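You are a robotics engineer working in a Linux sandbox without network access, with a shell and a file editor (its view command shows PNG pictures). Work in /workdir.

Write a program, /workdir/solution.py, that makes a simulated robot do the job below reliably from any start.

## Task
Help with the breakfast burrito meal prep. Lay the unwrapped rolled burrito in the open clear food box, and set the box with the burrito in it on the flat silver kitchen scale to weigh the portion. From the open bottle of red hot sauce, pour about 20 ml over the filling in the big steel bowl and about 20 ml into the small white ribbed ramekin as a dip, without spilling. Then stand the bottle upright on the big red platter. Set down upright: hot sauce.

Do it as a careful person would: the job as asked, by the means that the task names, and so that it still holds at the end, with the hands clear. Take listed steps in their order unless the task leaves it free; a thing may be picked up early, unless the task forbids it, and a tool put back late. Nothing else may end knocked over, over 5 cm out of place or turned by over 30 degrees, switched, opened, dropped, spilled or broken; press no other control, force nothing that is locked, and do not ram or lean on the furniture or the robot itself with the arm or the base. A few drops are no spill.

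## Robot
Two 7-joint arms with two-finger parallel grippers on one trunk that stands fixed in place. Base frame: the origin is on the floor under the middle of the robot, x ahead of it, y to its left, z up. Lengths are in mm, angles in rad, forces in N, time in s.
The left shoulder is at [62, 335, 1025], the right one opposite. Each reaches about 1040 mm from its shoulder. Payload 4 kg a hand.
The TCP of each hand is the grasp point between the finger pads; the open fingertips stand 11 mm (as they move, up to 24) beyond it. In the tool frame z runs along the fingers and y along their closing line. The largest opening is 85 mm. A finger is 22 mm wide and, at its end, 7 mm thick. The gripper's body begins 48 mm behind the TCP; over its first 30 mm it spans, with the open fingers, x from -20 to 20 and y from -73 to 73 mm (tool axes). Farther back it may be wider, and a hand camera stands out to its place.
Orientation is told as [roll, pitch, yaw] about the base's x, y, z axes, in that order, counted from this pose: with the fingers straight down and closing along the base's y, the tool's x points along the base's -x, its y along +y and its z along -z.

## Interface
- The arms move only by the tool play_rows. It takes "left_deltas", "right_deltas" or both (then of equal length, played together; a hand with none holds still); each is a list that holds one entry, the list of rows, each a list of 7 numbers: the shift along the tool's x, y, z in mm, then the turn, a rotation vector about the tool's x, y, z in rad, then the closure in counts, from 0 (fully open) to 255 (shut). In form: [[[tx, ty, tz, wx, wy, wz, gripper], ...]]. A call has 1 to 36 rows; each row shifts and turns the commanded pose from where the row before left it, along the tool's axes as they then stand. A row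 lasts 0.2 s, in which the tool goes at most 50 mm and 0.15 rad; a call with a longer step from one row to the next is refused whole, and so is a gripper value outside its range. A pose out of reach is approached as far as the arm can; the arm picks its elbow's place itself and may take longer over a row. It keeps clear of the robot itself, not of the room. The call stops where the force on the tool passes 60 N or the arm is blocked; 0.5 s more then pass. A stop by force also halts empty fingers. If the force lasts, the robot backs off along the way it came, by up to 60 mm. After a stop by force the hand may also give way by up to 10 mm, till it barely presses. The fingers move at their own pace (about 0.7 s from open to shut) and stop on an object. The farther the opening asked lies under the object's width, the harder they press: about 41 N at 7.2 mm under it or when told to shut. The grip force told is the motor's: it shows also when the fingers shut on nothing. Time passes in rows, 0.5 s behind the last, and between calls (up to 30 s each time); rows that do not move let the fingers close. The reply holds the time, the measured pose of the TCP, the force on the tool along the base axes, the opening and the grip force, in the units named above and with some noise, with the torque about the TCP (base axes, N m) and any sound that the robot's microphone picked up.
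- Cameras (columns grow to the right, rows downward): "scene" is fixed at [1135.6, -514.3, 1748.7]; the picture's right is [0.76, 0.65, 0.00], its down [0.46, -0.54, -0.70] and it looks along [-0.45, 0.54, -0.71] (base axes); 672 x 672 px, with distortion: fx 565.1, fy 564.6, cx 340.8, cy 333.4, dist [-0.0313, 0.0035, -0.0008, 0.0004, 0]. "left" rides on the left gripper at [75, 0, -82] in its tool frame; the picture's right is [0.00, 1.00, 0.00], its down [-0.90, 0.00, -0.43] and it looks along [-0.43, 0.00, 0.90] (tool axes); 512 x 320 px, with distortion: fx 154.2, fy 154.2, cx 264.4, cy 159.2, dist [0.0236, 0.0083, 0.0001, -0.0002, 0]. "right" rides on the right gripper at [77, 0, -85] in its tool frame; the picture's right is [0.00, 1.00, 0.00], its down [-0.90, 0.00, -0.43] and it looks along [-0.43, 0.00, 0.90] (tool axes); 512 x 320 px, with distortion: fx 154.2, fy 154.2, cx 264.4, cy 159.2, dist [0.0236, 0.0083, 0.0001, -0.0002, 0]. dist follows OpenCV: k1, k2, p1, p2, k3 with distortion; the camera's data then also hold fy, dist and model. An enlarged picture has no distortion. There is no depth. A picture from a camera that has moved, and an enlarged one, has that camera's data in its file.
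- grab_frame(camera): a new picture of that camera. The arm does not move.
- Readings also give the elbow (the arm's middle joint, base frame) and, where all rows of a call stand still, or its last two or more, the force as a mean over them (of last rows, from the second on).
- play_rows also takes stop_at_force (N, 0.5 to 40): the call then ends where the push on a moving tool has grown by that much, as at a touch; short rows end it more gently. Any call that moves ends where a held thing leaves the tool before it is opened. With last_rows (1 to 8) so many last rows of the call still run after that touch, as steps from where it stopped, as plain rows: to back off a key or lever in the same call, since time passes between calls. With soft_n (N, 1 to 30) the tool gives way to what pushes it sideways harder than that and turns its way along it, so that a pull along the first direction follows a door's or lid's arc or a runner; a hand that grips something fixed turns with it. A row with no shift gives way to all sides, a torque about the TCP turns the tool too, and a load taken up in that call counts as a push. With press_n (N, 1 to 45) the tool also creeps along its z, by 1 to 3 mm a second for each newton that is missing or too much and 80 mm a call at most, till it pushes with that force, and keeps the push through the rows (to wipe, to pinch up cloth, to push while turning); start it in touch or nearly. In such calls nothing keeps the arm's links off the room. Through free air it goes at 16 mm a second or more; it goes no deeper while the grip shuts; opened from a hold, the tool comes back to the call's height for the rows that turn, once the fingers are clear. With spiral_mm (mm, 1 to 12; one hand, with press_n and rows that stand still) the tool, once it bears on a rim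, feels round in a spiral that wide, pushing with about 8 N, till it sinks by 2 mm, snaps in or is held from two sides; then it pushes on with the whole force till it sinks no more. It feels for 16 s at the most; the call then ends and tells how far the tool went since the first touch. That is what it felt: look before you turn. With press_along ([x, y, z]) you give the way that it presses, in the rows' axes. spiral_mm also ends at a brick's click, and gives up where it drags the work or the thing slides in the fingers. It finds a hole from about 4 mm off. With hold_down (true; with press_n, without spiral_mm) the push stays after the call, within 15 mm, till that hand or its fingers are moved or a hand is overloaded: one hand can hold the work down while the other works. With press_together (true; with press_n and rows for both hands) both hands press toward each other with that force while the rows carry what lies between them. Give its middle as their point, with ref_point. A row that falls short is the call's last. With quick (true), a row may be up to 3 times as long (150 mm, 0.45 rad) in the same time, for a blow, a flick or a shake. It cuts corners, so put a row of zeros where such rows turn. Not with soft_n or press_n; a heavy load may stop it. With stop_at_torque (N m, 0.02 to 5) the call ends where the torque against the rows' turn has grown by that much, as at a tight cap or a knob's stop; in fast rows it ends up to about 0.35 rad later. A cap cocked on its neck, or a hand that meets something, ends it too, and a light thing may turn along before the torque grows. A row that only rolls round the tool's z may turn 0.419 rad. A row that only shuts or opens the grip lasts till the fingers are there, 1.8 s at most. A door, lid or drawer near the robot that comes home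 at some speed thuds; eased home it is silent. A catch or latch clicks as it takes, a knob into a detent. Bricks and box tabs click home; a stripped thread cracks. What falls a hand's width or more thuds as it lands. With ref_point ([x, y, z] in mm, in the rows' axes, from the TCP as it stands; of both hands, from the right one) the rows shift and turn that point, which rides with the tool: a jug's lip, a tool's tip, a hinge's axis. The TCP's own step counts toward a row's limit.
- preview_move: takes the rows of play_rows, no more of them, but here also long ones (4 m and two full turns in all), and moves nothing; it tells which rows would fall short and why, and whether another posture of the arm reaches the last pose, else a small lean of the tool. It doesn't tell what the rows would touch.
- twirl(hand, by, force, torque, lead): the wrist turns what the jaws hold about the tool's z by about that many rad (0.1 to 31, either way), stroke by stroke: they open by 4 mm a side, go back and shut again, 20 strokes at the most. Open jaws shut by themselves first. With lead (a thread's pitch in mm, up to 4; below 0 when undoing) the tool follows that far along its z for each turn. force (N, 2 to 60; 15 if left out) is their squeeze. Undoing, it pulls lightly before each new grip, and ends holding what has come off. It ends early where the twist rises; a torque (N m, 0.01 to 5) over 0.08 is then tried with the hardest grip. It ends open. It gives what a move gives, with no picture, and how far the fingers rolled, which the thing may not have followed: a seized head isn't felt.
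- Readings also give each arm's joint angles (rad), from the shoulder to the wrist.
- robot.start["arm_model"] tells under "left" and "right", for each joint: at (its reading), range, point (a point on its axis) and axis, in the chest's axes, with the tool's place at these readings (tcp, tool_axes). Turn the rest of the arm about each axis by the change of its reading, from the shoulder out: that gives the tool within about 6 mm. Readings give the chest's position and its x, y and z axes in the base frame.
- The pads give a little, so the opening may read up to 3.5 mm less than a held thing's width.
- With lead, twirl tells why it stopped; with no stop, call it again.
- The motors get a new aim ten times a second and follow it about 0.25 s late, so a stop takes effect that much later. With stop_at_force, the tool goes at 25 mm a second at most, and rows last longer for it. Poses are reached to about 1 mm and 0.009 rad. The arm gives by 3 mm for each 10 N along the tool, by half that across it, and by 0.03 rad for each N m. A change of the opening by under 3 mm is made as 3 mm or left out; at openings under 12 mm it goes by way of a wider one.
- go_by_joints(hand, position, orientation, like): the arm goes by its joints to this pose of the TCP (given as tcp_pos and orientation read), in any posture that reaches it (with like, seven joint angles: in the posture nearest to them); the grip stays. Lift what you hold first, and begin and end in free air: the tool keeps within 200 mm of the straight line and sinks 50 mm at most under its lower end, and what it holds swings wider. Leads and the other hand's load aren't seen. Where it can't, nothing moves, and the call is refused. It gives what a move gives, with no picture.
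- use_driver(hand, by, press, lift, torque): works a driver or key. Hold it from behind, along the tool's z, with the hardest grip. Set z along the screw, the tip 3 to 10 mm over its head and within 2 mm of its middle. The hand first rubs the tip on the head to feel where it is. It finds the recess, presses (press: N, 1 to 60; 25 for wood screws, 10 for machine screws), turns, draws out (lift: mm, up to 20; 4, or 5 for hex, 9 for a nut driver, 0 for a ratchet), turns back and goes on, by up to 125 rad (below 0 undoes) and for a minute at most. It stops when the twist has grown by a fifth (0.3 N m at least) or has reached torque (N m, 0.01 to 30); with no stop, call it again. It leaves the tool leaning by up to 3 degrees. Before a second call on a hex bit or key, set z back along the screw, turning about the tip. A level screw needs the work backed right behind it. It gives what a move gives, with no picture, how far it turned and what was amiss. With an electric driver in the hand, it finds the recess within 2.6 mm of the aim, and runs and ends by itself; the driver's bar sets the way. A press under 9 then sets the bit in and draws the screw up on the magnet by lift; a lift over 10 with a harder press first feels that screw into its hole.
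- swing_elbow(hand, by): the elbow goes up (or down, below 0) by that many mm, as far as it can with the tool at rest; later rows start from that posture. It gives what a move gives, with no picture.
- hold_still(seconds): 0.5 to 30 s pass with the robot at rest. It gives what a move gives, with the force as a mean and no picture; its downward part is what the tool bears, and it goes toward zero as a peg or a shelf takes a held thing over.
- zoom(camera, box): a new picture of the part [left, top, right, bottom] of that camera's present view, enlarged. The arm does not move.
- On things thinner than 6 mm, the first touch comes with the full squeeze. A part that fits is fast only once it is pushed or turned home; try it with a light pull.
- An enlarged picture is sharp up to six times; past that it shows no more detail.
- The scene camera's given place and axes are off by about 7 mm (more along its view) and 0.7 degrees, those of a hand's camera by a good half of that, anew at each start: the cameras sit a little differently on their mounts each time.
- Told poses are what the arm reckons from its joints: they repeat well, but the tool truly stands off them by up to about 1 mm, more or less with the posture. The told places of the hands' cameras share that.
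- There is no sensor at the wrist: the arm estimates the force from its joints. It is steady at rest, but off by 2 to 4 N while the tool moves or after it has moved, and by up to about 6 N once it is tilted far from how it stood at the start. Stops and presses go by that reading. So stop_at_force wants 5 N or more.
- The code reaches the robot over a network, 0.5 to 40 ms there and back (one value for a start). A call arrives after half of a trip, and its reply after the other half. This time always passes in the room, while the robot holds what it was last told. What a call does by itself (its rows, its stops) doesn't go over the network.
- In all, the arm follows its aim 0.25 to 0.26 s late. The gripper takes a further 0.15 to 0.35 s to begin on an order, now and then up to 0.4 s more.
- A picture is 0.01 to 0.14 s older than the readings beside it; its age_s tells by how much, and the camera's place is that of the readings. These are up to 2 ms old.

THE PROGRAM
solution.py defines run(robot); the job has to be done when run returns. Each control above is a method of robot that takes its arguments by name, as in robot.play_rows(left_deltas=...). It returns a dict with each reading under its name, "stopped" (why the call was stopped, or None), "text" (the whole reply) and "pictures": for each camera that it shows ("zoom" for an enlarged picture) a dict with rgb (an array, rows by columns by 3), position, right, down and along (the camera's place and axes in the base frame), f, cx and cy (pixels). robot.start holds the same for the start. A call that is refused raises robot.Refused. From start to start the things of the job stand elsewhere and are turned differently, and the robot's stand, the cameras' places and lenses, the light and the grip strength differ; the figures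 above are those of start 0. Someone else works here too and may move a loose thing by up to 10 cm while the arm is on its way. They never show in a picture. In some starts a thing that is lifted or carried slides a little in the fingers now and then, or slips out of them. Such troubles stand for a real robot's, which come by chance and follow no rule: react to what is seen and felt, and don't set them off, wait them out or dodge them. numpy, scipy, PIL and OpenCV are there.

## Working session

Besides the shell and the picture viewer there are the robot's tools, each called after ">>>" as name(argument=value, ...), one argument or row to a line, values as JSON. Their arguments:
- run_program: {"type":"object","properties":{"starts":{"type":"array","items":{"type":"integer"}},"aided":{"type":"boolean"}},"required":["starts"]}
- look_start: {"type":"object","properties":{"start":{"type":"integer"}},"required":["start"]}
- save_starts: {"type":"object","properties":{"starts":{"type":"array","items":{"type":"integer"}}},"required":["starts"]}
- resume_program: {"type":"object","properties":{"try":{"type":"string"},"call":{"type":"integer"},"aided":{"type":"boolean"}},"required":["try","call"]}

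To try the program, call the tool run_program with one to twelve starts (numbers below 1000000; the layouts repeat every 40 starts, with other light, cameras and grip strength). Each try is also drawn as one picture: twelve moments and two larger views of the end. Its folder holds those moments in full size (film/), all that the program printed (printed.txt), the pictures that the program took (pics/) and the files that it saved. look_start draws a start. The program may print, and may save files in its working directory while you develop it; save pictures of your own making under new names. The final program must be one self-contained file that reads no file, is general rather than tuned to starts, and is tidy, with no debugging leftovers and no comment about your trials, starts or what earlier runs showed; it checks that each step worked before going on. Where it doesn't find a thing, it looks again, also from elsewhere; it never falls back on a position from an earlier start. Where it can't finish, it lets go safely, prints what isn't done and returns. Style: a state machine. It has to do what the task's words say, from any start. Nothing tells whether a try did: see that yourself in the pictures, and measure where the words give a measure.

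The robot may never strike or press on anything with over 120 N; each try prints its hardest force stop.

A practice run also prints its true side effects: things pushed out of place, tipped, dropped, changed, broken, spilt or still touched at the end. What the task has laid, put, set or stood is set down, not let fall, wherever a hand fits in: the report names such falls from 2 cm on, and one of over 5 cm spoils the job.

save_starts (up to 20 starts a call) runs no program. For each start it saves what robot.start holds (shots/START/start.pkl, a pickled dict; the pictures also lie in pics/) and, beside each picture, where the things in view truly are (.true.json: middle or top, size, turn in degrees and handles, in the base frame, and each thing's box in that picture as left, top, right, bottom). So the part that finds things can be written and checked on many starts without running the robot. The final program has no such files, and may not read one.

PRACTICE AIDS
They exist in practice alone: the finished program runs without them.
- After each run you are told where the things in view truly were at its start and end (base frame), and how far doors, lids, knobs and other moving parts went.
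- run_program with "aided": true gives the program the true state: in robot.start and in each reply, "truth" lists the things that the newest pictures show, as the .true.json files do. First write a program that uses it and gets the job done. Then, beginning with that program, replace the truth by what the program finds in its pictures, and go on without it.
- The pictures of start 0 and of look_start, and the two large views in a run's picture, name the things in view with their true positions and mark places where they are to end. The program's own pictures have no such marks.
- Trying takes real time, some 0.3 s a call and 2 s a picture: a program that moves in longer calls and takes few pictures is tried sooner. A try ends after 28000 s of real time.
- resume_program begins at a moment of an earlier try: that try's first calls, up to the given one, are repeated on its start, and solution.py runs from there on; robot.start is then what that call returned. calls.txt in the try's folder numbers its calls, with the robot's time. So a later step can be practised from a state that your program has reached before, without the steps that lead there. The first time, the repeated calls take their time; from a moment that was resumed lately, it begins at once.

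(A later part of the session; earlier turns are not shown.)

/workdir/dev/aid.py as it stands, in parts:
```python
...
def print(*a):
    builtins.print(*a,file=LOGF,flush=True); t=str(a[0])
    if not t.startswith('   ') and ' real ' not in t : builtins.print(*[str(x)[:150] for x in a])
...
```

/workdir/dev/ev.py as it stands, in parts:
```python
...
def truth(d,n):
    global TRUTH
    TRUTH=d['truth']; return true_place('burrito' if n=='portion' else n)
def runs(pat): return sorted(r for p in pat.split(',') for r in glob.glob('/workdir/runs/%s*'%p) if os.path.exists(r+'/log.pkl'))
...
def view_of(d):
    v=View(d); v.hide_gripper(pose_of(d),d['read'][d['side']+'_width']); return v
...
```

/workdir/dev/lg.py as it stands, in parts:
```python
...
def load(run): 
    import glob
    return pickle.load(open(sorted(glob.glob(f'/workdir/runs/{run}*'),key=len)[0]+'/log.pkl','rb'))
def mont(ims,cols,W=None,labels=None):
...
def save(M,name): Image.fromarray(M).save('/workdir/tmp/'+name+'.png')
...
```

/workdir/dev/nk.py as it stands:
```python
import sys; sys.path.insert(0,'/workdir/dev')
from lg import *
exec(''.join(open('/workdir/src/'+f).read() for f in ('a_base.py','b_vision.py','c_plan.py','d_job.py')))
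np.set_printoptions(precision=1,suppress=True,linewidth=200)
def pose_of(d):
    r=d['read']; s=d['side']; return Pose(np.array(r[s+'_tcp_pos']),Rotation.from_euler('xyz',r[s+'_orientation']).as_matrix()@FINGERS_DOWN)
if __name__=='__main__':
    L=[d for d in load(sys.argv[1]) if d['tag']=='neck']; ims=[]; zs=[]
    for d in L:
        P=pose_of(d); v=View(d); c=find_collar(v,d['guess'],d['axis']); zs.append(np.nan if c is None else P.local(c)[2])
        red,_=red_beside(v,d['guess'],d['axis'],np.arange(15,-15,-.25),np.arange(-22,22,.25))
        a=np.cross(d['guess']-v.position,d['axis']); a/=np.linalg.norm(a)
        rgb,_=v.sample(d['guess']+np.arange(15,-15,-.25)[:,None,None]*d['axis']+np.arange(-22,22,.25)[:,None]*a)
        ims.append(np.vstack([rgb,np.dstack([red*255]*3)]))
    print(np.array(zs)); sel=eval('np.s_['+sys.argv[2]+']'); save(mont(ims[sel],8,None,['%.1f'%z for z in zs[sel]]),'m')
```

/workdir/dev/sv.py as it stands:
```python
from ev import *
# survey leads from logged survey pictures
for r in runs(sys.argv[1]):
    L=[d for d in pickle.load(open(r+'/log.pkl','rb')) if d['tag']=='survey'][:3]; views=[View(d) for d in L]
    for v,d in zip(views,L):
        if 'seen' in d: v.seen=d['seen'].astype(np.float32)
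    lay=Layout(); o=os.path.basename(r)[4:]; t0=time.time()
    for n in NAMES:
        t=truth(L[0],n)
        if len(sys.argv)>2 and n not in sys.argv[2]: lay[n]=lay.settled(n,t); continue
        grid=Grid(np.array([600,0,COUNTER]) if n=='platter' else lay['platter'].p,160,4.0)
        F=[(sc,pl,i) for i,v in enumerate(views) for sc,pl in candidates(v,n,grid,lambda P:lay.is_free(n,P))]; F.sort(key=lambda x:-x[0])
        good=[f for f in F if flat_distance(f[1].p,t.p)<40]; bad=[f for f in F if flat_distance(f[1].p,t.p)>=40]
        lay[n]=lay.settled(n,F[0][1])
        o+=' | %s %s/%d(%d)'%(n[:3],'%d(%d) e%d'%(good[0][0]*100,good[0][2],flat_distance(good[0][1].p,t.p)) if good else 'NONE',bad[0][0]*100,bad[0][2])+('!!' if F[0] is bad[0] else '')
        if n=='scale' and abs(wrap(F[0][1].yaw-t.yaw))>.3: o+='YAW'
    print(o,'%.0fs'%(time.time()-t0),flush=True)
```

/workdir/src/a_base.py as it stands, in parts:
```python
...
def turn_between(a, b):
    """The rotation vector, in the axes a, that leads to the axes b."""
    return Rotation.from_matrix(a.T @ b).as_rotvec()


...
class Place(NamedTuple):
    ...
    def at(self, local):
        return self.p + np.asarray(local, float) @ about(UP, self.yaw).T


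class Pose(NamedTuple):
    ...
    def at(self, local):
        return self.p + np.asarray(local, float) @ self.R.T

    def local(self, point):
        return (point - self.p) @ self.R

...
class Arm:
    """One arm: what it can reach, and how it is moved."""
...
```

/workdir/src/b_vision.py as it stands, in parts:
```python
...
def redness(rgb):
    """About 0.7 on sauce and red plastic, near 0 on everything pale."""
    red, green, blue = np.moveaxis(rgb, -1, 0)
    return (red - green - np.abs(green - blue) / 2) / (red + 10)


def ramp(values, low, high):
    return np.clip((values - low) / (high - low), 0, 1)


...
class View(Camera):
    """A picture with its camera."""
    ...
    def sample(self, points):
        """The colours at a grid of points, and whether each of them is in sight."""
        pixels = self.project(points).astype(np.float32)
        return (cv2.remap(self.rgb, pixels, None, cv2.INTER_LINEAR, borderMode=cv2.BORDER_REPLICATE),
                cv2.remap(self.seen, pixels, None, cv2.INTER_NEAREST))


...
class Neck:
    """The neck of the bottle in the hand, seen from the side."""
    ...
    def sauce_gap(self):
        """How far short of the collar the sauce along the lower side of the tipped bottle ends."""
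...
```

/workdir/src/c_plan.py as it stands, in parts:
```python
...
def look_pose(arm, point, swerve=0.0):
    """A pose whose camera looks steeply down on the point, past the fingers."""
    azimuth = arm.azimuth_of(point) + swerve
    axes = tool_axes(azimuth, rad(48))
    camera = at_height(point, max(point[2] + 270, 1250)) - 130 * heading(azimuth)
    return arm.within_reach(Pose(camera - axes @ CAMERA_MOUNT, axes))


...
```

```bash
cd /workdir/dev; cat ev.py; python lg.py 020_start14 survey 0:3 3 660; cp ../tmp/m.png ../tmp/m1.png; python lg.py 020_start14 scale 0:1 1 660
```

```text
from nk import *
import common,glob,os,time
import cal
TN={'platter':'red platter','bowl':'steel mixing bowl','scale':'kitchen scale','ramekin':'ramekin','box':'food box','burrito':'rolled burrito','bottle':'hot sauce bottle'}
src=open('/workdir/dev/aid.py').read(); exec(src[src.index('def true_place'):src.index('def keep')])
def truth(d,n):
    global TRUTH
    TRUTH=d['truth']; return true_place('burrito' if n=='portion' else n)
def runs(pat): return sorted(r for p in pat.split(',') for r in glob.glob('/workdir/runs/%s*'%p) if os.path.exists(r+'/log.pkl'))
def entries(pat):
    for r in runs(pat):
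        s=int(r.split('start')[1]); L=pickle.load(open(r+'/log.pkl','rb')); sh={}
        if s<40 and r<'/workdir/runs/016':
            st,_=common.load(s); sh={h:cal.mount_error(View(st['pictures'][h]),pose_of({'read':st,'side':h}))[0] for h in SIDES}
        for d in L:
            d['start']=s; d['run']=os.path.basename(r)
            if d['tag']!='survey' and sh: d['position0']=d['position']; d['position']=np.array(d['position'])+pose_of(d).R@sh[d['side']]
            yield d
def view_of(d):
    v=View(d); v.hide_gripper(pose_of(d),d['read'][d['side']+'_width']); return v
if __name__=='__main__':
    E={}
    for d in entries(sys.argv[1]):
        if d['tag']!='sight' or d['name'] not in sys.argv[2].split(',') or d['load']: continue
        n=d['name']; t=truth(d,n); g=Place(at_height(t.p,d['guess'][0][2]),t.yaw); P=pose_of(d); o=[]
        for pos in ('position0','position'):
            sc,pl=fit(view_of({**d,'position':d[pos]}),n,g,25); e=pl.p-g.p; a=bearing(P.R[:,2]); o+=[*(e@about(UP,a))[:2]]
        if sc>.5: E.setdefault(n,[]).append(o+[sc])
    for n,A in E.items(): A=np.array(A); print(n,len(A),'mean',A.mean(0),'sd',A.std(0),'max',np.abs(A).max(0))
```

View /workdir/tmp/m1.png

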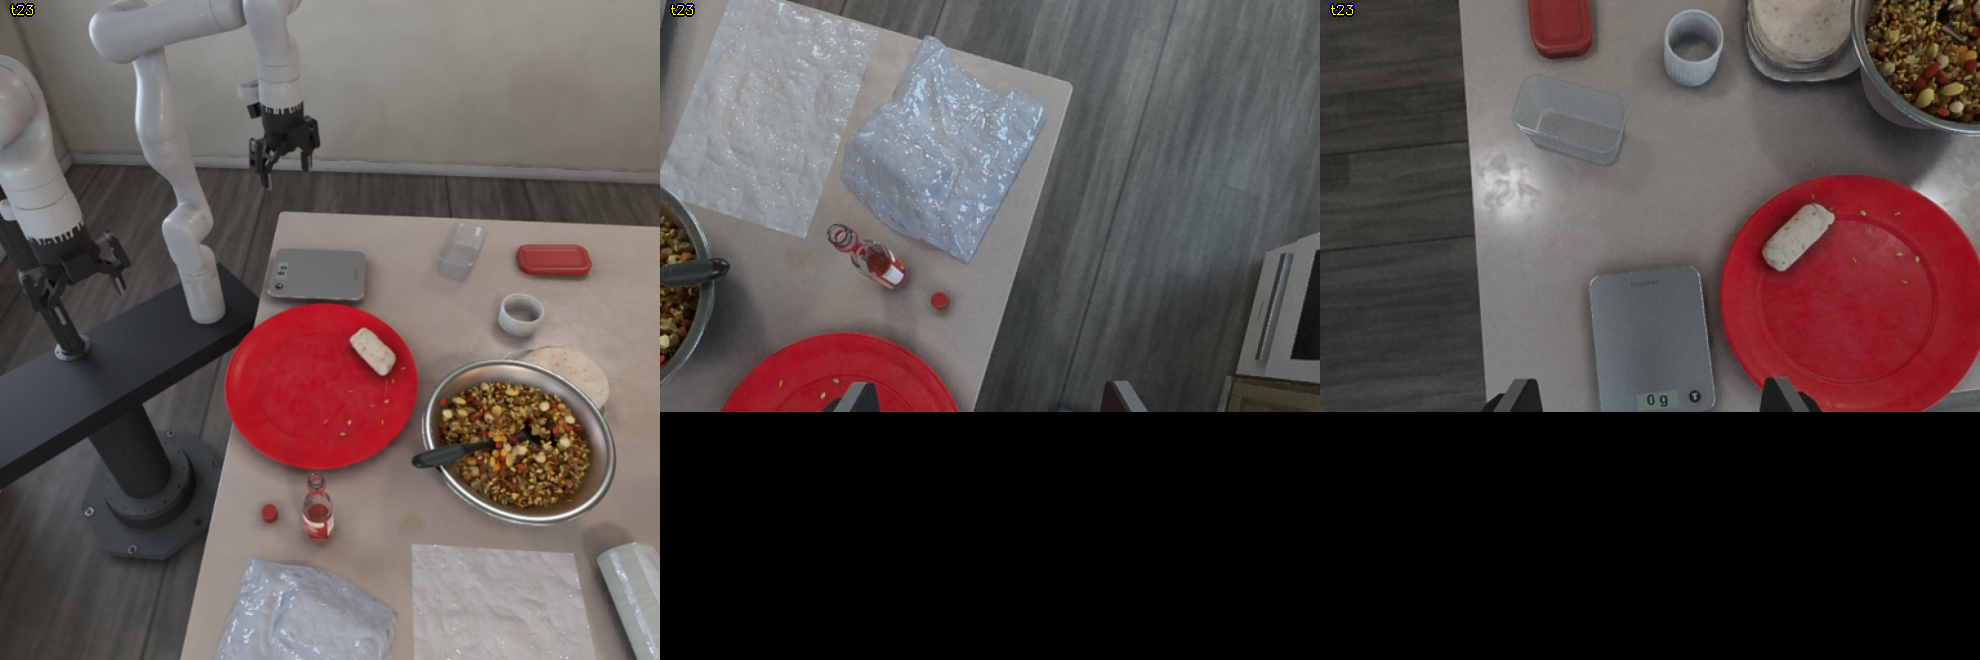

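View /workdir/tmp/m.png

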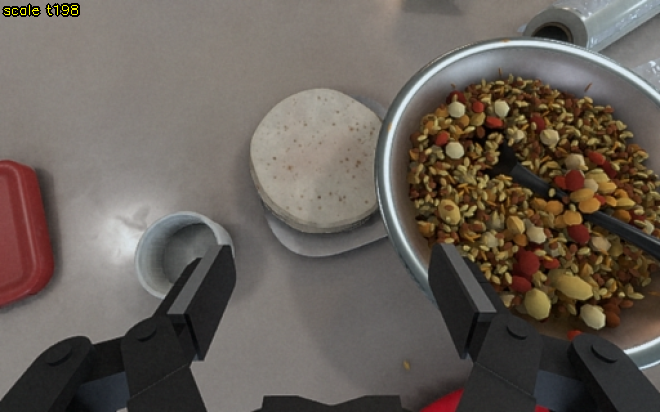

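```bash
cd /workdir/dev; cat nk.py | head -20; time python sv.py 020,018,016 scale
```

```text
import sys; sys.path.insert(0,'/workdir/dev')
from lg import *
exec(''.join(open('/workdir/src/'+f).read() for f in ('a_base.py','b_vision.py','c_plan.py','d_job.py')))
np.set_printoptions(precision=1,suppress=True,linewidth=200)
def pose_of(d):
    r=d['read']; s=d['side']; return Pose(np.array(r[s+'_tcp_pos']),Rotation.from_euler('xyz',r[s+'_orientation']).as_matrix()@FINGERS_DOWN)
if __name__=='__main__':
    L=[d for d in load(sys.argv[1]) if d['tag']=='neck']; ims=[]; zs=[]
    for d in L:
        P=pose_of(d); v=View(d); c=find_collar(v,d['guess'],d['axis']); zs.append(np.nan if c is None else P.local(c)[2])
        red,_=red_beside(v,d['guess'],d['axis'],np.arange(15,-15,-.25),np.arange(-22,22,.25))
        a=np.cross(d['guess']-v.position,d['axis']); a/=np.linalg.norm(a)
        rgb,_=v.sample(d['guess']+np.arange(15,-15,-.25)[:,None,None]*d['axis']+np.arange(-22,22,.25)[:,None]*a)
        ims.append(np.vstack([rgb,np.dstack([red*255]*3)]))
    print(np.array(zs)); sel=eval('np.s_['+sys.argv[2]+']'); save(mont(ims[sel],8,None,['%.1f'%z for z in zs[sel]]),'m')
start0 | sca 72(0) e13/34(0) 29s
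start1 | sca 77(0) e9/43(0) 25s
start2 | sca 59(0) e27/38(0) 26s
start3 | sca 71(0) e17/40(0) 28s
start5 | sca 67(0) e20/43(0) 28s
start7 | sca 70(0) e11/46(0) 27s
start8 | sca 63(0) e22/44(2) 29s
start9 | sca 65(0) e14/39(2) 21s
start10 | sca 65(0) e16/43(2) 28s
start11 | sca 68(0) e19/44(1) 25s
start13 | sca 56(2) e2/34(2) 25s
start14 | sca 56(2) e2/62(2)!! 26s
start15 | sca 65(2) e2/63(0) 29s
start16 | sca 74(0) e6/43(0) 27s
start17 | sca 68(0) e22/47(0) 26s
start2 | sca 59(0) e27/38(0) 24s
start10 | sca 65(0) e16/42(2) 26s
start11 | sca 68(0) e19/44(1) 25s
start14 | sca 54(2) e3/62(2)!! 26s
start15 | sca 64(2) e2/63(0) 23s
start16 | sca 74(0) e6/43(0) 28s
start17 | sca 68(0) e22/47(0) 23s
real	9m36.653s
user	9m19.208s
sys	0m21.304s
```

```bash
cd /workdir/dev; cat > sc1.py <<'E'
from ev import *
ims=[];lab=[]
for r in runs('020,016'):
    L=pickle.load(open(r+'/log.pkl','rb'))
    S=[d for d in L if d['tag']=='survey'][:3]; t=truth(S[0],'scale')
    C=[d for d in L if d.get('name')=='scale'][:1]
    for d in [S[0],S[2]]+C:
        v=View(d); x,y=np.meshgrid(np.arange(-140,140,1.5),np.arange(-115,115,1.5))
        rgb,seen=v.sample(t.at(np.stack([x,y,0*x+18],-1))); ims.append(rgb); lab.append(os.path.basename(r)[4:])
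save(mont(ims,9,None,lab),'m')
E
python sc1.py
```

```text
(no output)
```

View /workdir/tmp/m.png

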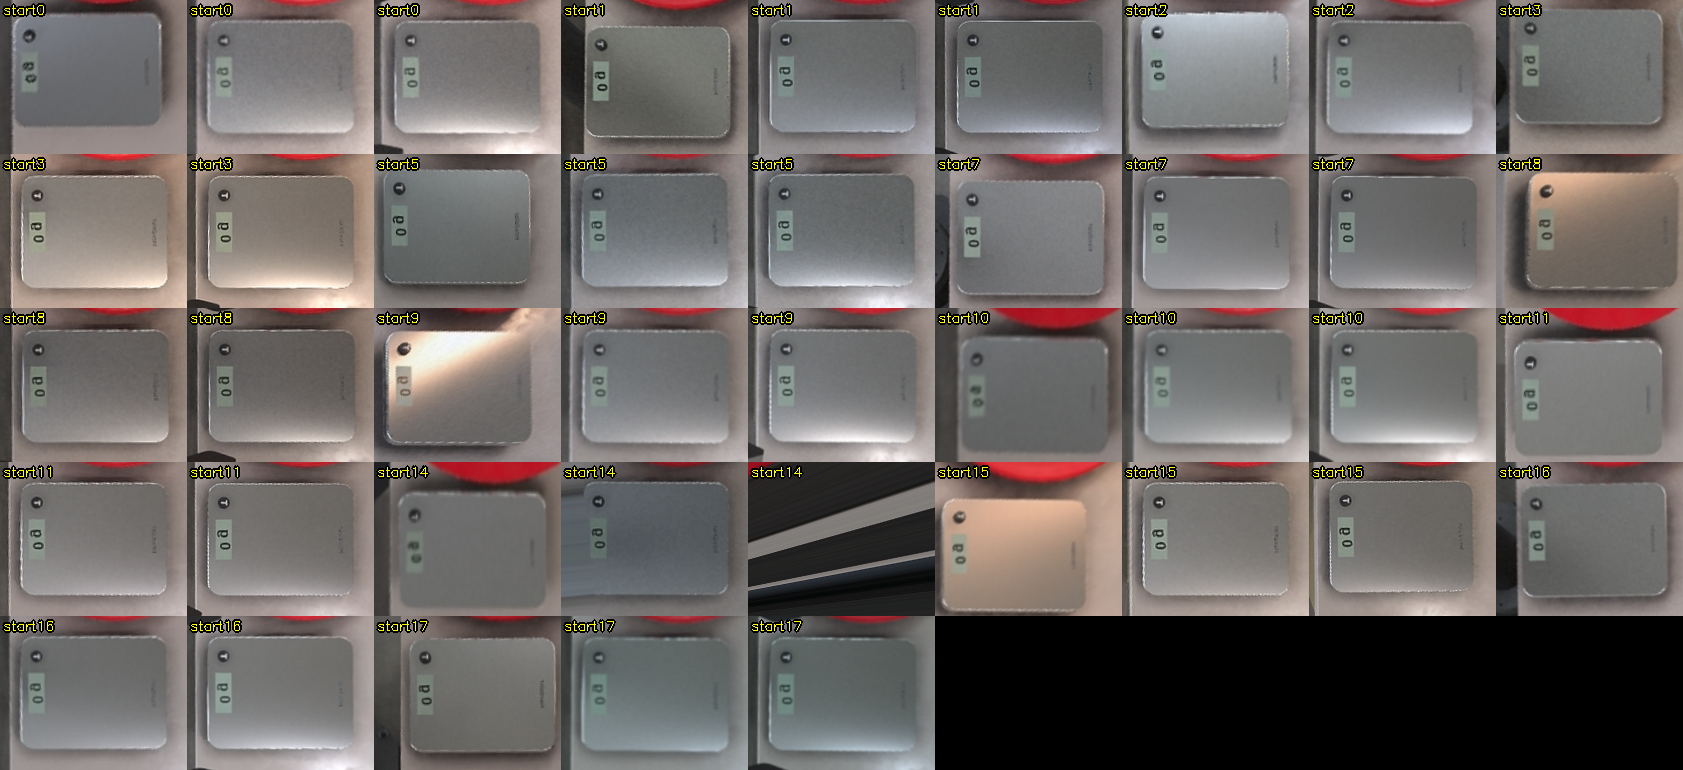

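```bash
cd /workdir/dev; cat sub.py; cat > sc2.py <<'E'
from ev import *
def green_map(rgb, grain):
    red, green, blue = np.moveaxis(rgb, -1, 0)
    greenness = np.clip((green - (red + blue) / 2) / (green + 10), -0.05, 0.2)
    return greenness - cv2.blur(greenness, (int(80 / grain),) * 2)
ims=[];lab=[]
for r in runs('020,016'):
    L=pickle.load(open(r+'/log.pkl','rb'))
    S=[d for d in L if d['tag']=='survey'][:3]; t=truth(S[0],'scale')
    C=[d for d in L if d.get('name')=='scale'][:1]
    for d in [S[0],S[2]]+C:
        v=View(d); x,y=np.meshgrid(np.arange(-140,140,1.5),np.arange(-115,115,1.5))
        rgb,seen=v.sample(t.at(np.stack([x,y,0*x+18],-1))); ims.append(ramp(green_map(rgb,1.5),0.015,0.045)*255); lab.append(os.path.basename(r)[4:])
save(mont(ims,9,None,lab),'m')
E
python sc2.py
```

```text
def sub(f,a,b):
    s=open(f).read(); assert s.count(a)==1,(f,a,s.count(a)); open(f,'w').write(s.replace(a,b))
def between(f,a,b,new):
    s=open(f).read(); assert s.count(a)==1,(f,a,s.count(a)); i=s.index(a); k=s.index(b,i+1); open(f,'w').write(s[:i]+new+s[k:])
V,P,J,B,H=['/workdir/'+x for x in ('src/b_vision.py','src/c_plan.py','src/d_job.py','src/a_base.py','dev/aid.py')]
```

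View /workdir/tmp/m.png

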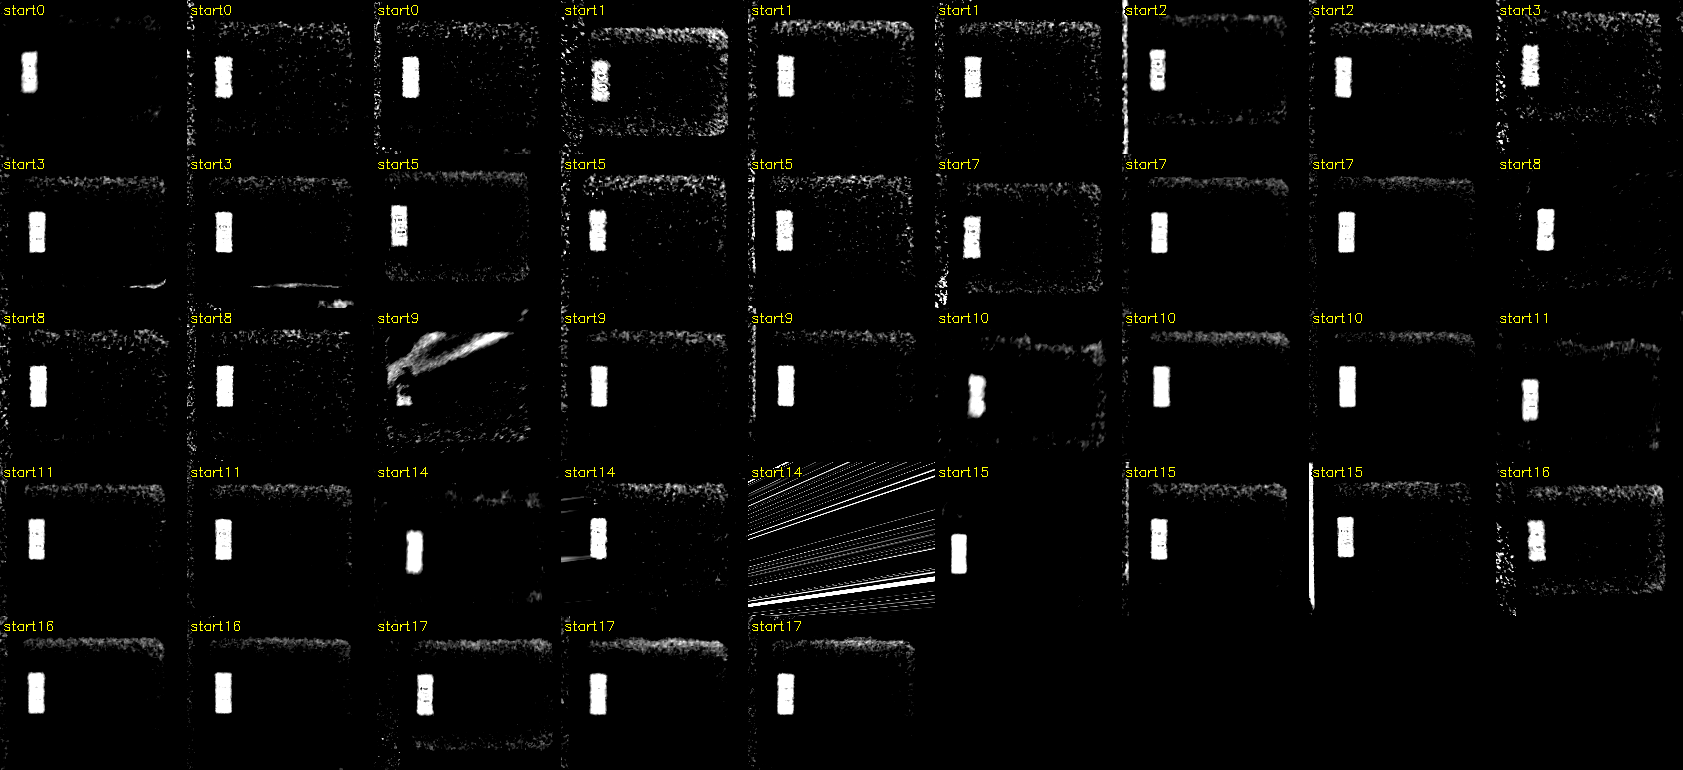

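```bash
cd /workdir/dev; cat > dr.py <<'E'
from ev import *
class L0: pass
for r in runs(sys.argv[1]):
    print(r)
    for d in pickle.load(open(r+'/log.pkl','rb')):
        if d['tag']!='sight': continue
        l=L0(); l.readings=d['read']; a=Arm(l,d['side']); A=look_pose(a,d['guess'][0]); P=a.pose
        if np.linalg.norm(A.p-P.p)<15: print('  t%.0f %-8s'%(d['read']['time'],d['name']),A.p,'err',P.p-A.p,'rot mrad',A.R@turn_between(A.R,P.R)*1000)
E
python dr.py 020_start15,020_start14,020_start11
```

```text
/workdir/runs/020_start11
  t60 burrito  [ 588.7  202.7 1137.5] err [ 0.3 -1.4  2.1] rot mrad [-5.1  1.2 -0.9]
  t63 platter  [ 490.8  153.6 1137.5] err [ 0.4 -1.   2.8] rot mrad [-2.1  0.9  8. ]
  t66 box      [ 715.2  448.7 1137.5] err [ 0.4 -0.6  1.2] rot mrad [-10.6   0.1   2.1]
  t102 burrito  [ 585.6  205.2 1137.5] err [-1.9  1.3  2.1] rot mrad [-5.2 -5.9  4.1]
  t105 platter  [ 494.   150.9 1137.5] err [-1.9  1.9  2.2] rot mrad [-8.2 -6.3 -1. ]
  t108 box      [ 713.2  450.3 1137.5] err [-1.1  1.6  0.2] rot mrad [-11.3  -4.1  -2.2]
  t136 box      [ 478.8  142.3 1137.5] err [-2.   1.8  2.4] rot mrad [-12.1  -5.5   3.8]
  t138 burrito  [ 584.6  206.1 1137.5] err [-1.6  1.7  2.3] rot mrad [-12.4  -4.3  -2.7]
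  t173 scale    [ 447.5  406.6 1137.5] err [-2.6  1.  -1.3] rot mrad [-8.1 -4.7  0.4]
  t178 box      [ 477.3  147.2 1137.5] err [-2.1  0.5  1.3] rot mrad [-4.3 -2.4  2.6]
  t178 burrito  [ 480.4  144.5 1137.5] err [-5.2  3.2  1.3] rot mrad [-4.3 -2.4  5.2]
  t207 ramekin  [ 817.3  283.9 1137.5] err [-2.2  1.   2. ] rot mrad [-12.   -2.3   3.4]
  t210 bowl     [ 831.2    6.6 1137.5] err [-2.   1.5  4. ] rot mrad [-8.8 -3.9  0.4]
  t213 bottle   [ 576.1 -107.3 1137.5] err [-1.9  0.7  4.1] rot mrad [-10.5  -6.8   3. ]
  t318 ramekin  [ 811.3  284.  1137.5] err [-0.8 -0.2 -1.4] rot mrad [ 1.5 -0.1  0.9]
  t322 bottle   [ 579.2 -122.  1137.5] err [-0.4 -0.3  0.6] rot mrad [ 0.9 -3.4  1.4]
/workdir/runs/020_start14
  t56 burrito  [ 436.7  421.2 1137.5] err [ 2.2  0.9 -1. ] rot mrad [-2.  -4.5 -2.6]
  t58 platter  [ 409.1  331.5 1137.5] err [ 1.4  0.9 -1.2] rot mrad [ 1.5 -7.   1.8]
  t62 box      [ 395.2  724.2 1137.5] err [ 4.1  1.4 -1.7] rot mrad [-4.2 -3.3 -7.3]
  t79 burrito  [ 430.8  420.1 1137.5] err [ 1.9 -0.1 -1.1] rot mrad [-1.2 -7.5 -0.4]
  t82 platter  [ 409.1  327.8 1137.5] err [ 2.   0.4 -1.4] rot mrad [ 0.7 -7.  -3.7]
  t85 box      [ 396.   723.4 1137.5] err [ 4.   1.6 -2.3] rot mrad [-1.3 -7.7 -2.5]
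  t102 burrito  [ 431.7  420.1 1137.5] err [ 3.2  0.4 -0.8] rot mrad [ 3.8 -3.2  0.4]
  t104 platter  [ 410.1  327.1 1137.5] err [ 3.2  0.1 -1.4] rot mrad [ 1.4 -5.   2.1]
  t108 box      [ 396.   723.4 1137.5] err [ 4.5  0.6 -1.8] rot mrad [-5.9 -3.8 -2.4]
  t124 burrito  [ 430.8  420.1 1137.5] err [ 3.5  0.4 -0.6] rot mrad [-0.3 -5.2  0.9]
  t127 platter  [ 410.1  327.1 1137.5] err [ 3.4  0.3 -1.3] rot mrad [-1.5 -1.9 -3.6]
  t131 box      [ 396.   723.4 1137.5] err [ 3.8  1.1 -1.9] rot mrad [-3.  -8.1 -1.8]
  t161 box      [ 402.4  317.3 1137.5] err [ 3.  -0.1 -0.9] rot mrad [ 1.3 -4.   1.8]
  t163 burrito  [ 430.8  420.1 1137.5] err [ 3.4 -0.3 -1.3] rot mrad [-1.  -2.3 -4.1]
  t198 scale    [ 734.8  606.4 1137.5] err [ 3.8 -0.2 -0.3] rot mrad [-2.1  1.3 -1.5]
  t204 box      [ 399.4  318.8 1137.5] err [ 3.6 -0.3 -1.9] rot mrad [-0.1 -3.  -0.6]
  t204 burrito  [ 401.4  318.1 1137.5] err [ 1.6  0.4 -1.9] rot mrad [-0.1 -3.   1.4]
/workdir/runs/020_start15
  t60 burrito  [ 576.3  213.  1137.5] err [ 3.  2. -3.] rot mrad [ 5.1 -1.1  2. ]
  t62 platter  [ 490.8  153.6 1137.5] err [ 3.4  2.1 -3.1] rot mrad [2.1 1.3 6.3]
  t66 box      [ 726.1  520.1 1137.5] err [ 1.4  3.1 -1.6] rot mrad [-0.6  2.   0.6]
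  t94 box      [ 464.9  154.7 1137.5] err [ 3.5  1.5 -2.8] rot mrad [ 3.4 -1.4  7.3]
  t98 burrito  [ 585.7  203.6 1137.5] err [ 3.7  1.9 -2.5] rot mrad [ 4.8  4.  -0.3]
  t136 scale    [ 408.2  407.5 1137.5] err [ 1.2  1.4 -1.8] rot mrad [-0.9  3.9  6.5]
  t140 box      [ 473.4  156.4 1137.5] err [ 4.1  1.3 -3.3] rot mrad [4.8 5.6 7. ]
  t140 burrito  [ 468.4  157.6 1137.5] err [ 9.1  0.1 -3.3] rot mrad [4.8 5.6 8.8]
  t158 scale    [ 445.5  387.6 1137.5] err [ 2.   0.4 -2.4] rot mrad [ 5.3 -0.2  3.9]
  t162 box      [ 465.4  159.5 1137.5] err [ 4.1  0.2 -2.6] rot mrad [ 9.5  1.5 13. ]
  t162 burrito  [ 468.5  156.8 1137.5] err [ 1.   2.9 -2.6] rot mrad [ 9.5  1.5 15.7]
  t179 scale    [ 445.5  387.6 1137.5] err [ 1.4  1.3 -1.9] rot mrad [ 1.9  2.4 10.2]
  t183 box      [ 464.4  159.5 1137.5] err [ 4.2  0.2 -3.7] rot mrad [5.4 3.2 9.6]
  t183 burrito  [ 468.4  157.6 1137.5] err [ 0.2  2.1 -3.7] rot mrad [ 5.4  3.2 10.1]
  t200 scale    [ 446.5  387.7 1137.5] err [ 1.6  0.3 -2.4] rot mrad [3.7 0.6 8.8]
  t204 box      [ 464.4  159.5 1137.5] err [ 3.5  0.5 -2.9] rot mrad [8.1 2.  8.3]
  t204 burrito  [ 468.4  157.6 1137.5] err [-0.5  2.4 -2.9] rot mrad [8.1 2.  8.8]
```

```bash
cd /workdir/dev; cat > nk3.py <<'E'
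from ev import *
ims=[];lab=[]
for r,ts in (('020_start10',(214.3,215.1,250.5,255.2,256.0)),('020_start11',(250.9,251.7,282.3,285.2,285.9)),('020_start16',(208.6,209.4,210.1,226.2,242.0)),('020_start17',(210.8,211.6,248.1,248.9,250.1))):
    L=[d for d in load(r) if d['tag']=='neck']
    for t in ts:
        d=min(L,key=lambda d:abs(d['read']['time']-t)); ims.append(d['rgb']); n=Neck(view_of(d),d['guess'],d['axis']); lab.append('%s t%.0f tilt %.1f gap %.1f'%(r[4:],t,np.degrees(np.arccos(d['axis'][2])),n.sauce_gap()))
save(mont(ims,5,380,lab),'m')
E
python nk3.py
```

```text
(no output)
```

View /workdir/tmp/m.png

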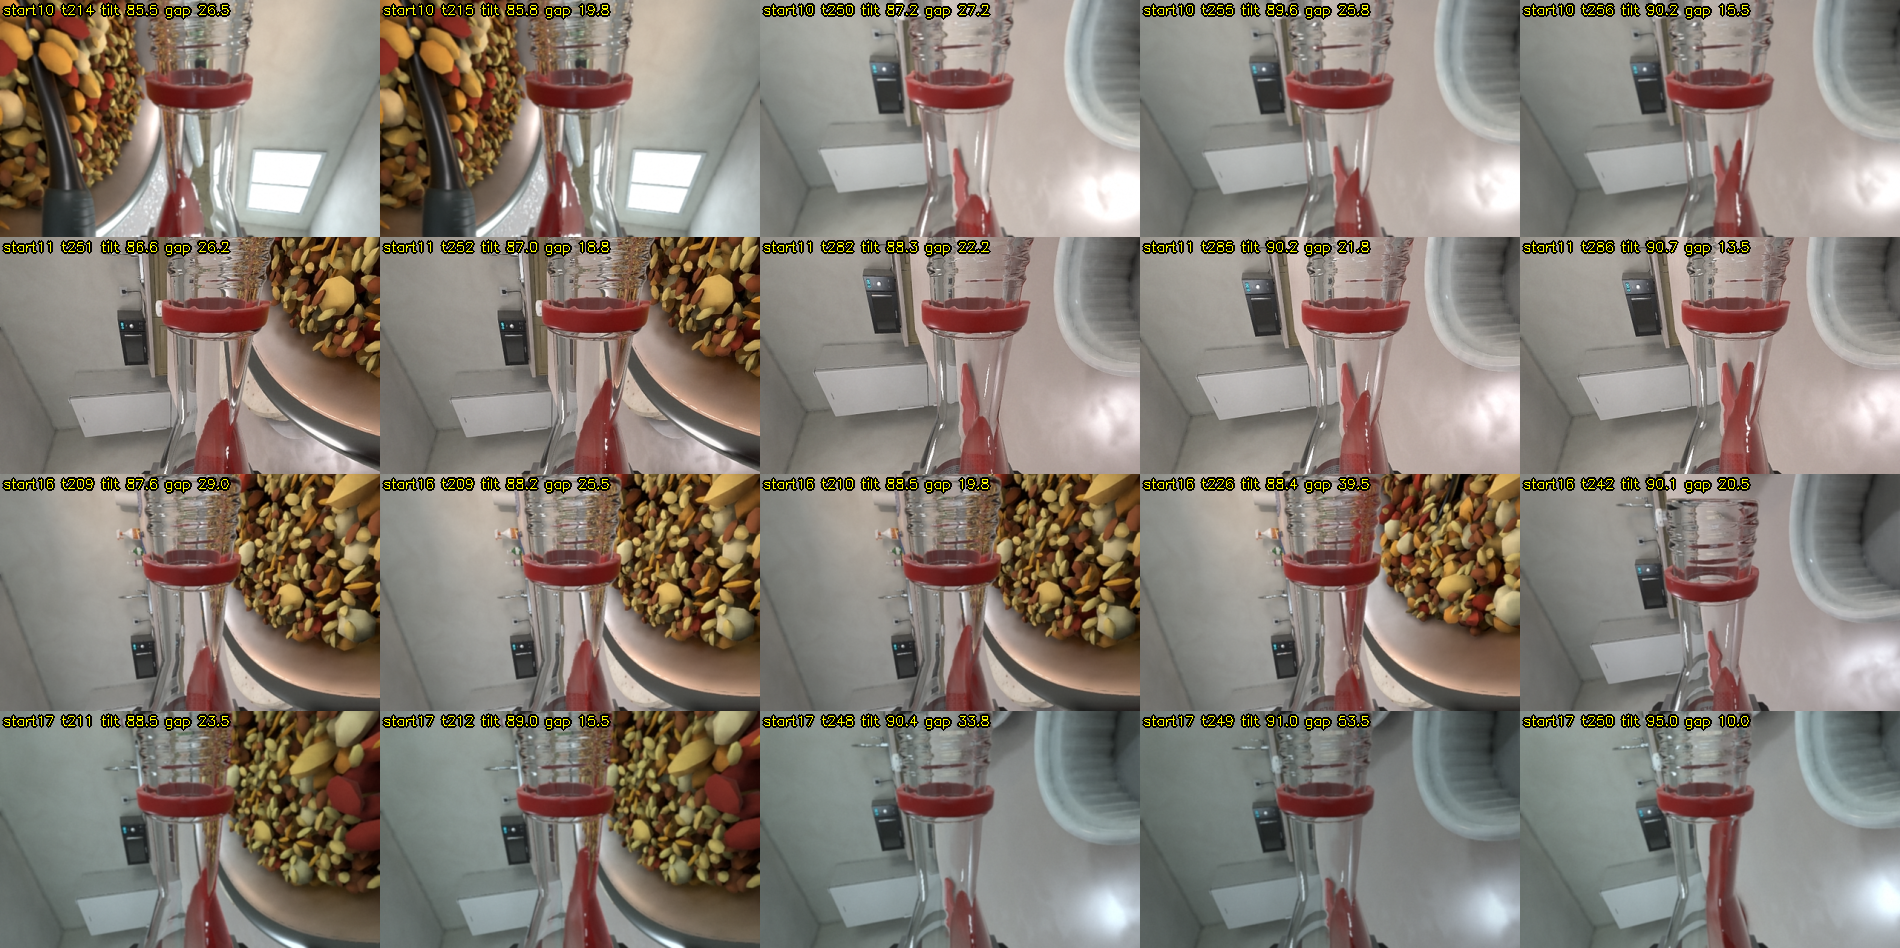

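```bash
cd /workdir/dev; cat > nk4.py <<'E'
from ev import *
ims=[];lab=[]
for r,ts in (('020_start10',(214.3,215.1,233.2,250.5,255.2,256.0)),('020_start11',(250.9,251.7,266.8,282.3,285.2,285.9)),('020_start16',(207.1,208.6,209.4,210.1,226.2,242.0)),('020_start17',(210.1,210.8,211.6,248.1,248.9,250.1))):
    L=[d for d in load(r) if d['tag']=='neck']
    for t in ts:
        d=min(L,key=lambda d:abs(d['read']['time']-t)); n=Neck(view_of(d),d['guess'],d['axis'])
        depths, offsets = np.arange(-5, 60, .25), np.arange(-15, 25, .25)
        rgb,seen=n.view.sample(n.collar - depths[:, None, None] * n.axis + offsets[:, None] * n.across)
        R=redness(cv2.GaussianBlur(rgb,(0,0),1)); c=cv2.applyColorMap((np.clip(R/0.8,0,1)*255).astype(np.uint8),cv2.COLORMAP_JET)[...,::-1]*seen[...,None]
        im=np.hstack([rgb,c]); im[:,[60,220]]=255; im[::40,:8]=255; im[::40,160:168]=255; im[104,:]=200
        ims.append(im); lab.append('%s t%.0f tilt %.1f gap %.1f c%.2f'%(r[9:],t,np.degrees(np.arccos(d['axis'][2])),n.sauce_gap(),np.median(R[12:28,30:90])))
save(mont(ims,6,None,lab),'m')
E
python nk4.py
```

```text
(no output)
```

View /workdir/tmp/m.png

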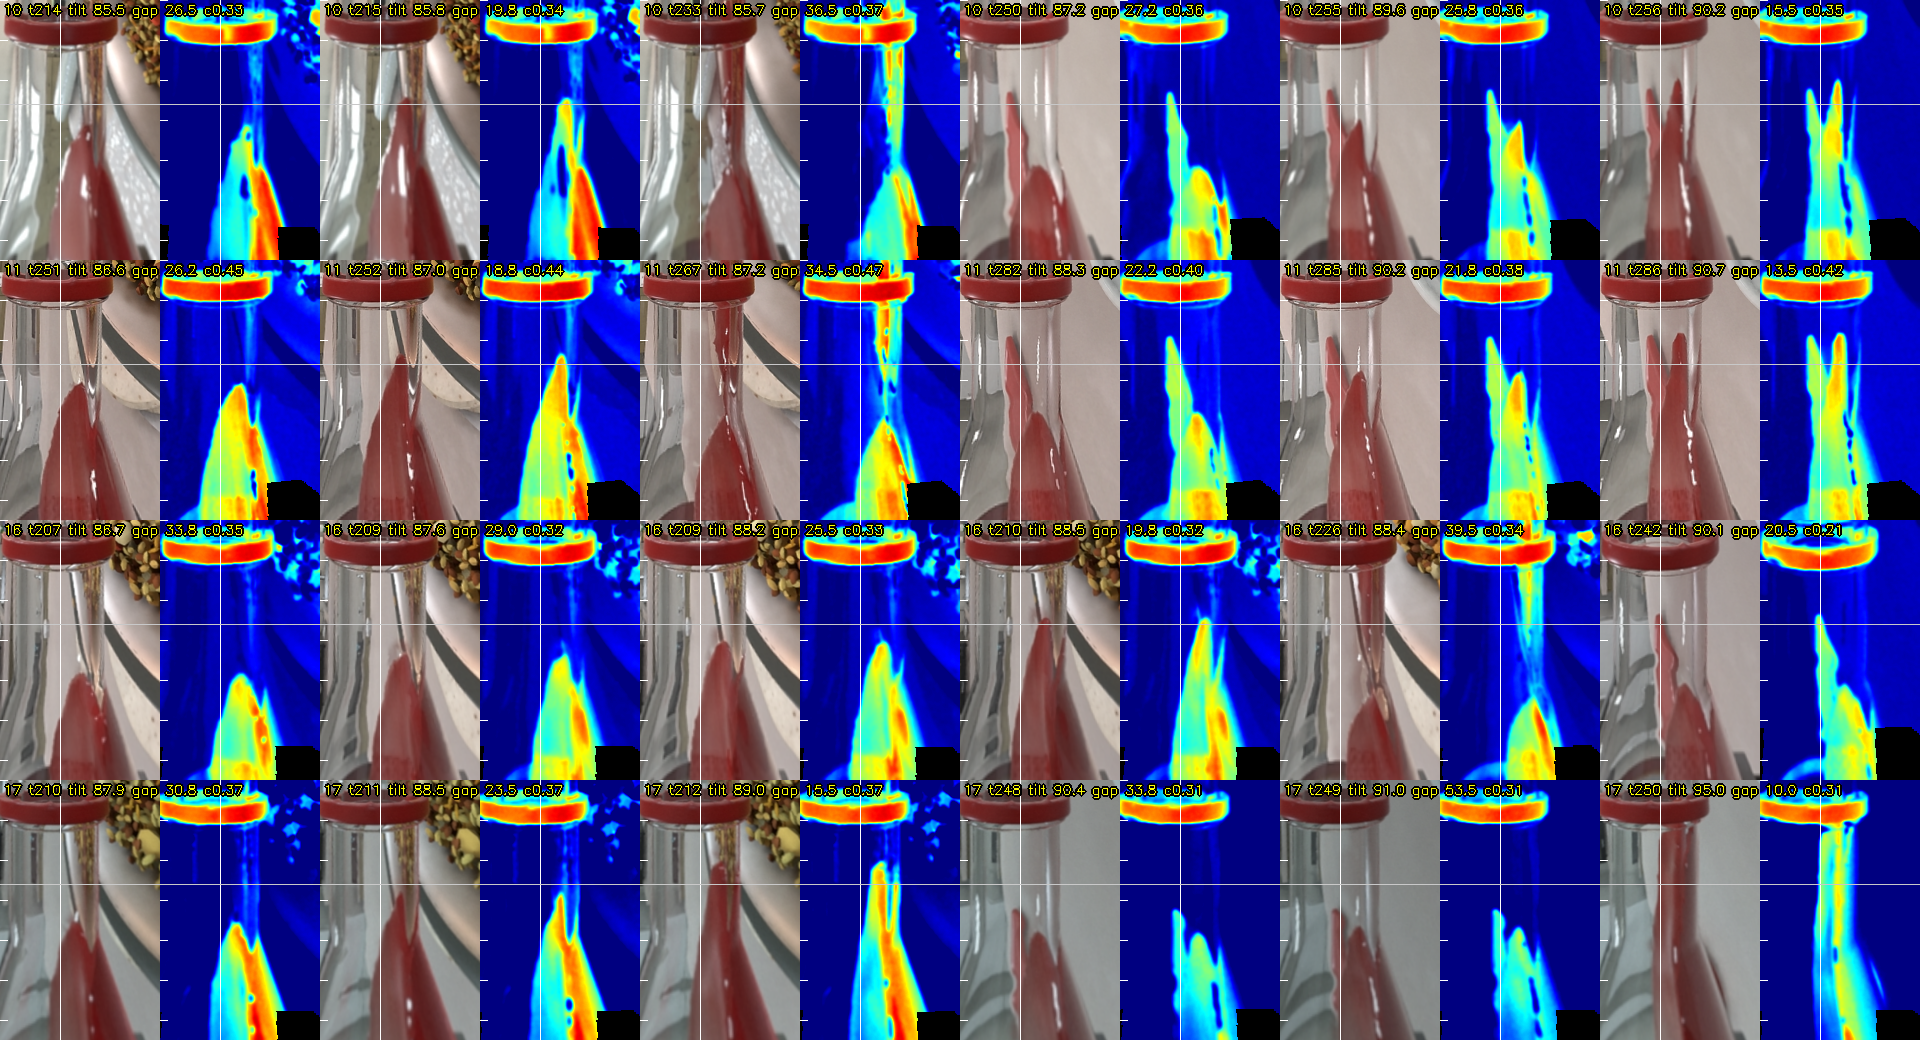

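```bash
cd /workdir/dev; grep -h -B1 -A1 -E "slide -?([3-9]|[1-9][0-9])\.|left the tool" ../runs/0{16,18,20}*/log.txt | cut -c1-170; cat > nk5.py <<'E'
from ev import *
ims=[];lab=[]
for r,ts in (('020_start16',(226.2,237.6,242,357.1,365)),):
    L=[d for d in load(r) if d['tag']=='neck']
    for t in ts:
        d=min(L,key=lambda d:abs(d['read']['time']-t)); ims.append(d['rgb']); lab.append('%s t%.0f'%(r[4:],t)); T=d['truth']['hot sauce bottle']; P=pose_of(d)
        print(t,P.local(np.array(T['centre'])),{k:v for k,v in T.items() if k not in('name','box')},d['read']['left_wrist_torque'],d['read']['left_width'])
save(mont(ims,5,380,lab),'m')
E
python nk5.py
```

```text
   sight t170.8 bottle True score 0.14 err [-1.  3.  0.] 0.0
   neck t178.9 tilt 0.44 True slide -3.8 gap 10.0 w 45.1 true [ 78.2  -0.7 -21.7] tilt 0
POUR t178.9 real 573 right [0.65, -1.55, 1.37, 2.1, 0.4, 0.86, 1.1]
   stop t181.2 stopped in row 5 (right hand): the held thing left the tool; the commanded pose is now the measured one [] off aim [-150.2  246.3  -26.1] F [-0.2, 0.1, -0.
POUR: the right arm stopped: stopped in row 5 (right hand): the held thing left the tool; the commanded pose is now the measured one
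RECOVER t181.2 real 579 right [0.66, -1.42, 1.21, 2.03, 0.27, 0.92, 1.02]
--
   sight t213.9 bottle True score 0.15 err [-0.3  4.1  0. ] 0.0
   neck t222.4 tilt 0.11 True slide -20.2 gap 59.8 w 44.5 true [ 63.6  -0.1 -17.6] tilt 0
TAKE_BOTTLE: the bottle has slid in the fingers
--
POUR t231.8 real 1098 left [0.1, 1.15, -0.75, 0.52, 0.39, 0.3, 0.29]
   neck t237.6 tilt 45.13 True slide -4.2 gap 55.0 w 44.1 true [ 78.8  -1.2 -23.3] tilt 45
   sight t237.6 ramekin True score 0.92 err [-2.  0.  0.] 0.0
--
POUR t357.1 real 1569 left [0.72, 0.95, 0.0, 1.23, 0.01, -0.35, -0.02]
   neck t365.0 tilt 44.53 True slide -14.2 gap 59.8 w 44.1 true [ 75.   -0.4 -23.5] tilt 43
POUR: the bottle has slid in the fingers
226.2 [10.1  0.5 -3.9] {'centre': [973.0, -9.0, 1081.0], 'size': [46.0, 46.0, 183.0], 'yaw': -14.0, 'tilt': 88, 'foot_top_z': [1047.0, 1115.0]} [-0.35, 0.03, -0.21] 44.1
237.6 [ 6.8 -1.2 -4. ] {'centre': [925.0, 242.0, 1055.0], 'size': [46.0, 46.0, 183.0], 'yaw': 48.0, 'tilt': 45, 'foot_top_z': [968.0, 1141.0]} [-0.33, 0.18, -0.14] 44.1
242 [ 6.7  0.1 -3.9] {'centre': [925.0, 236.0, 1010.0], 'size': [46.0, 46.0, 183.0], 'yaw': -3.0, 'tilt': 90, 'foot_top_z': [978.0, 1042.0]} [-0.61, 0.02, -0.24] 44.1
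357.1 [10.  -1.1 -5.9] {'centre': [733.0, -264.0, 1021.0], 'size': [46.0, 46.0, 183.0], 'yaw': 33.0, 'tilt': 0, 'foot_top_z': [930.0, 1113.0]} [-0.04, 0.07, -0.05] 44.1
365 [ 3.  -0.4 -4.2] {'centre': [925.0, 246.0, 1051.0], 'size': [46.0, 46.0, 183.0], 'yaw': 47.0, 'tilt': 43, 'foot_top_z': [964.0, 1139.0]} [-0.42, -0.1, -0.26] 44.1
```

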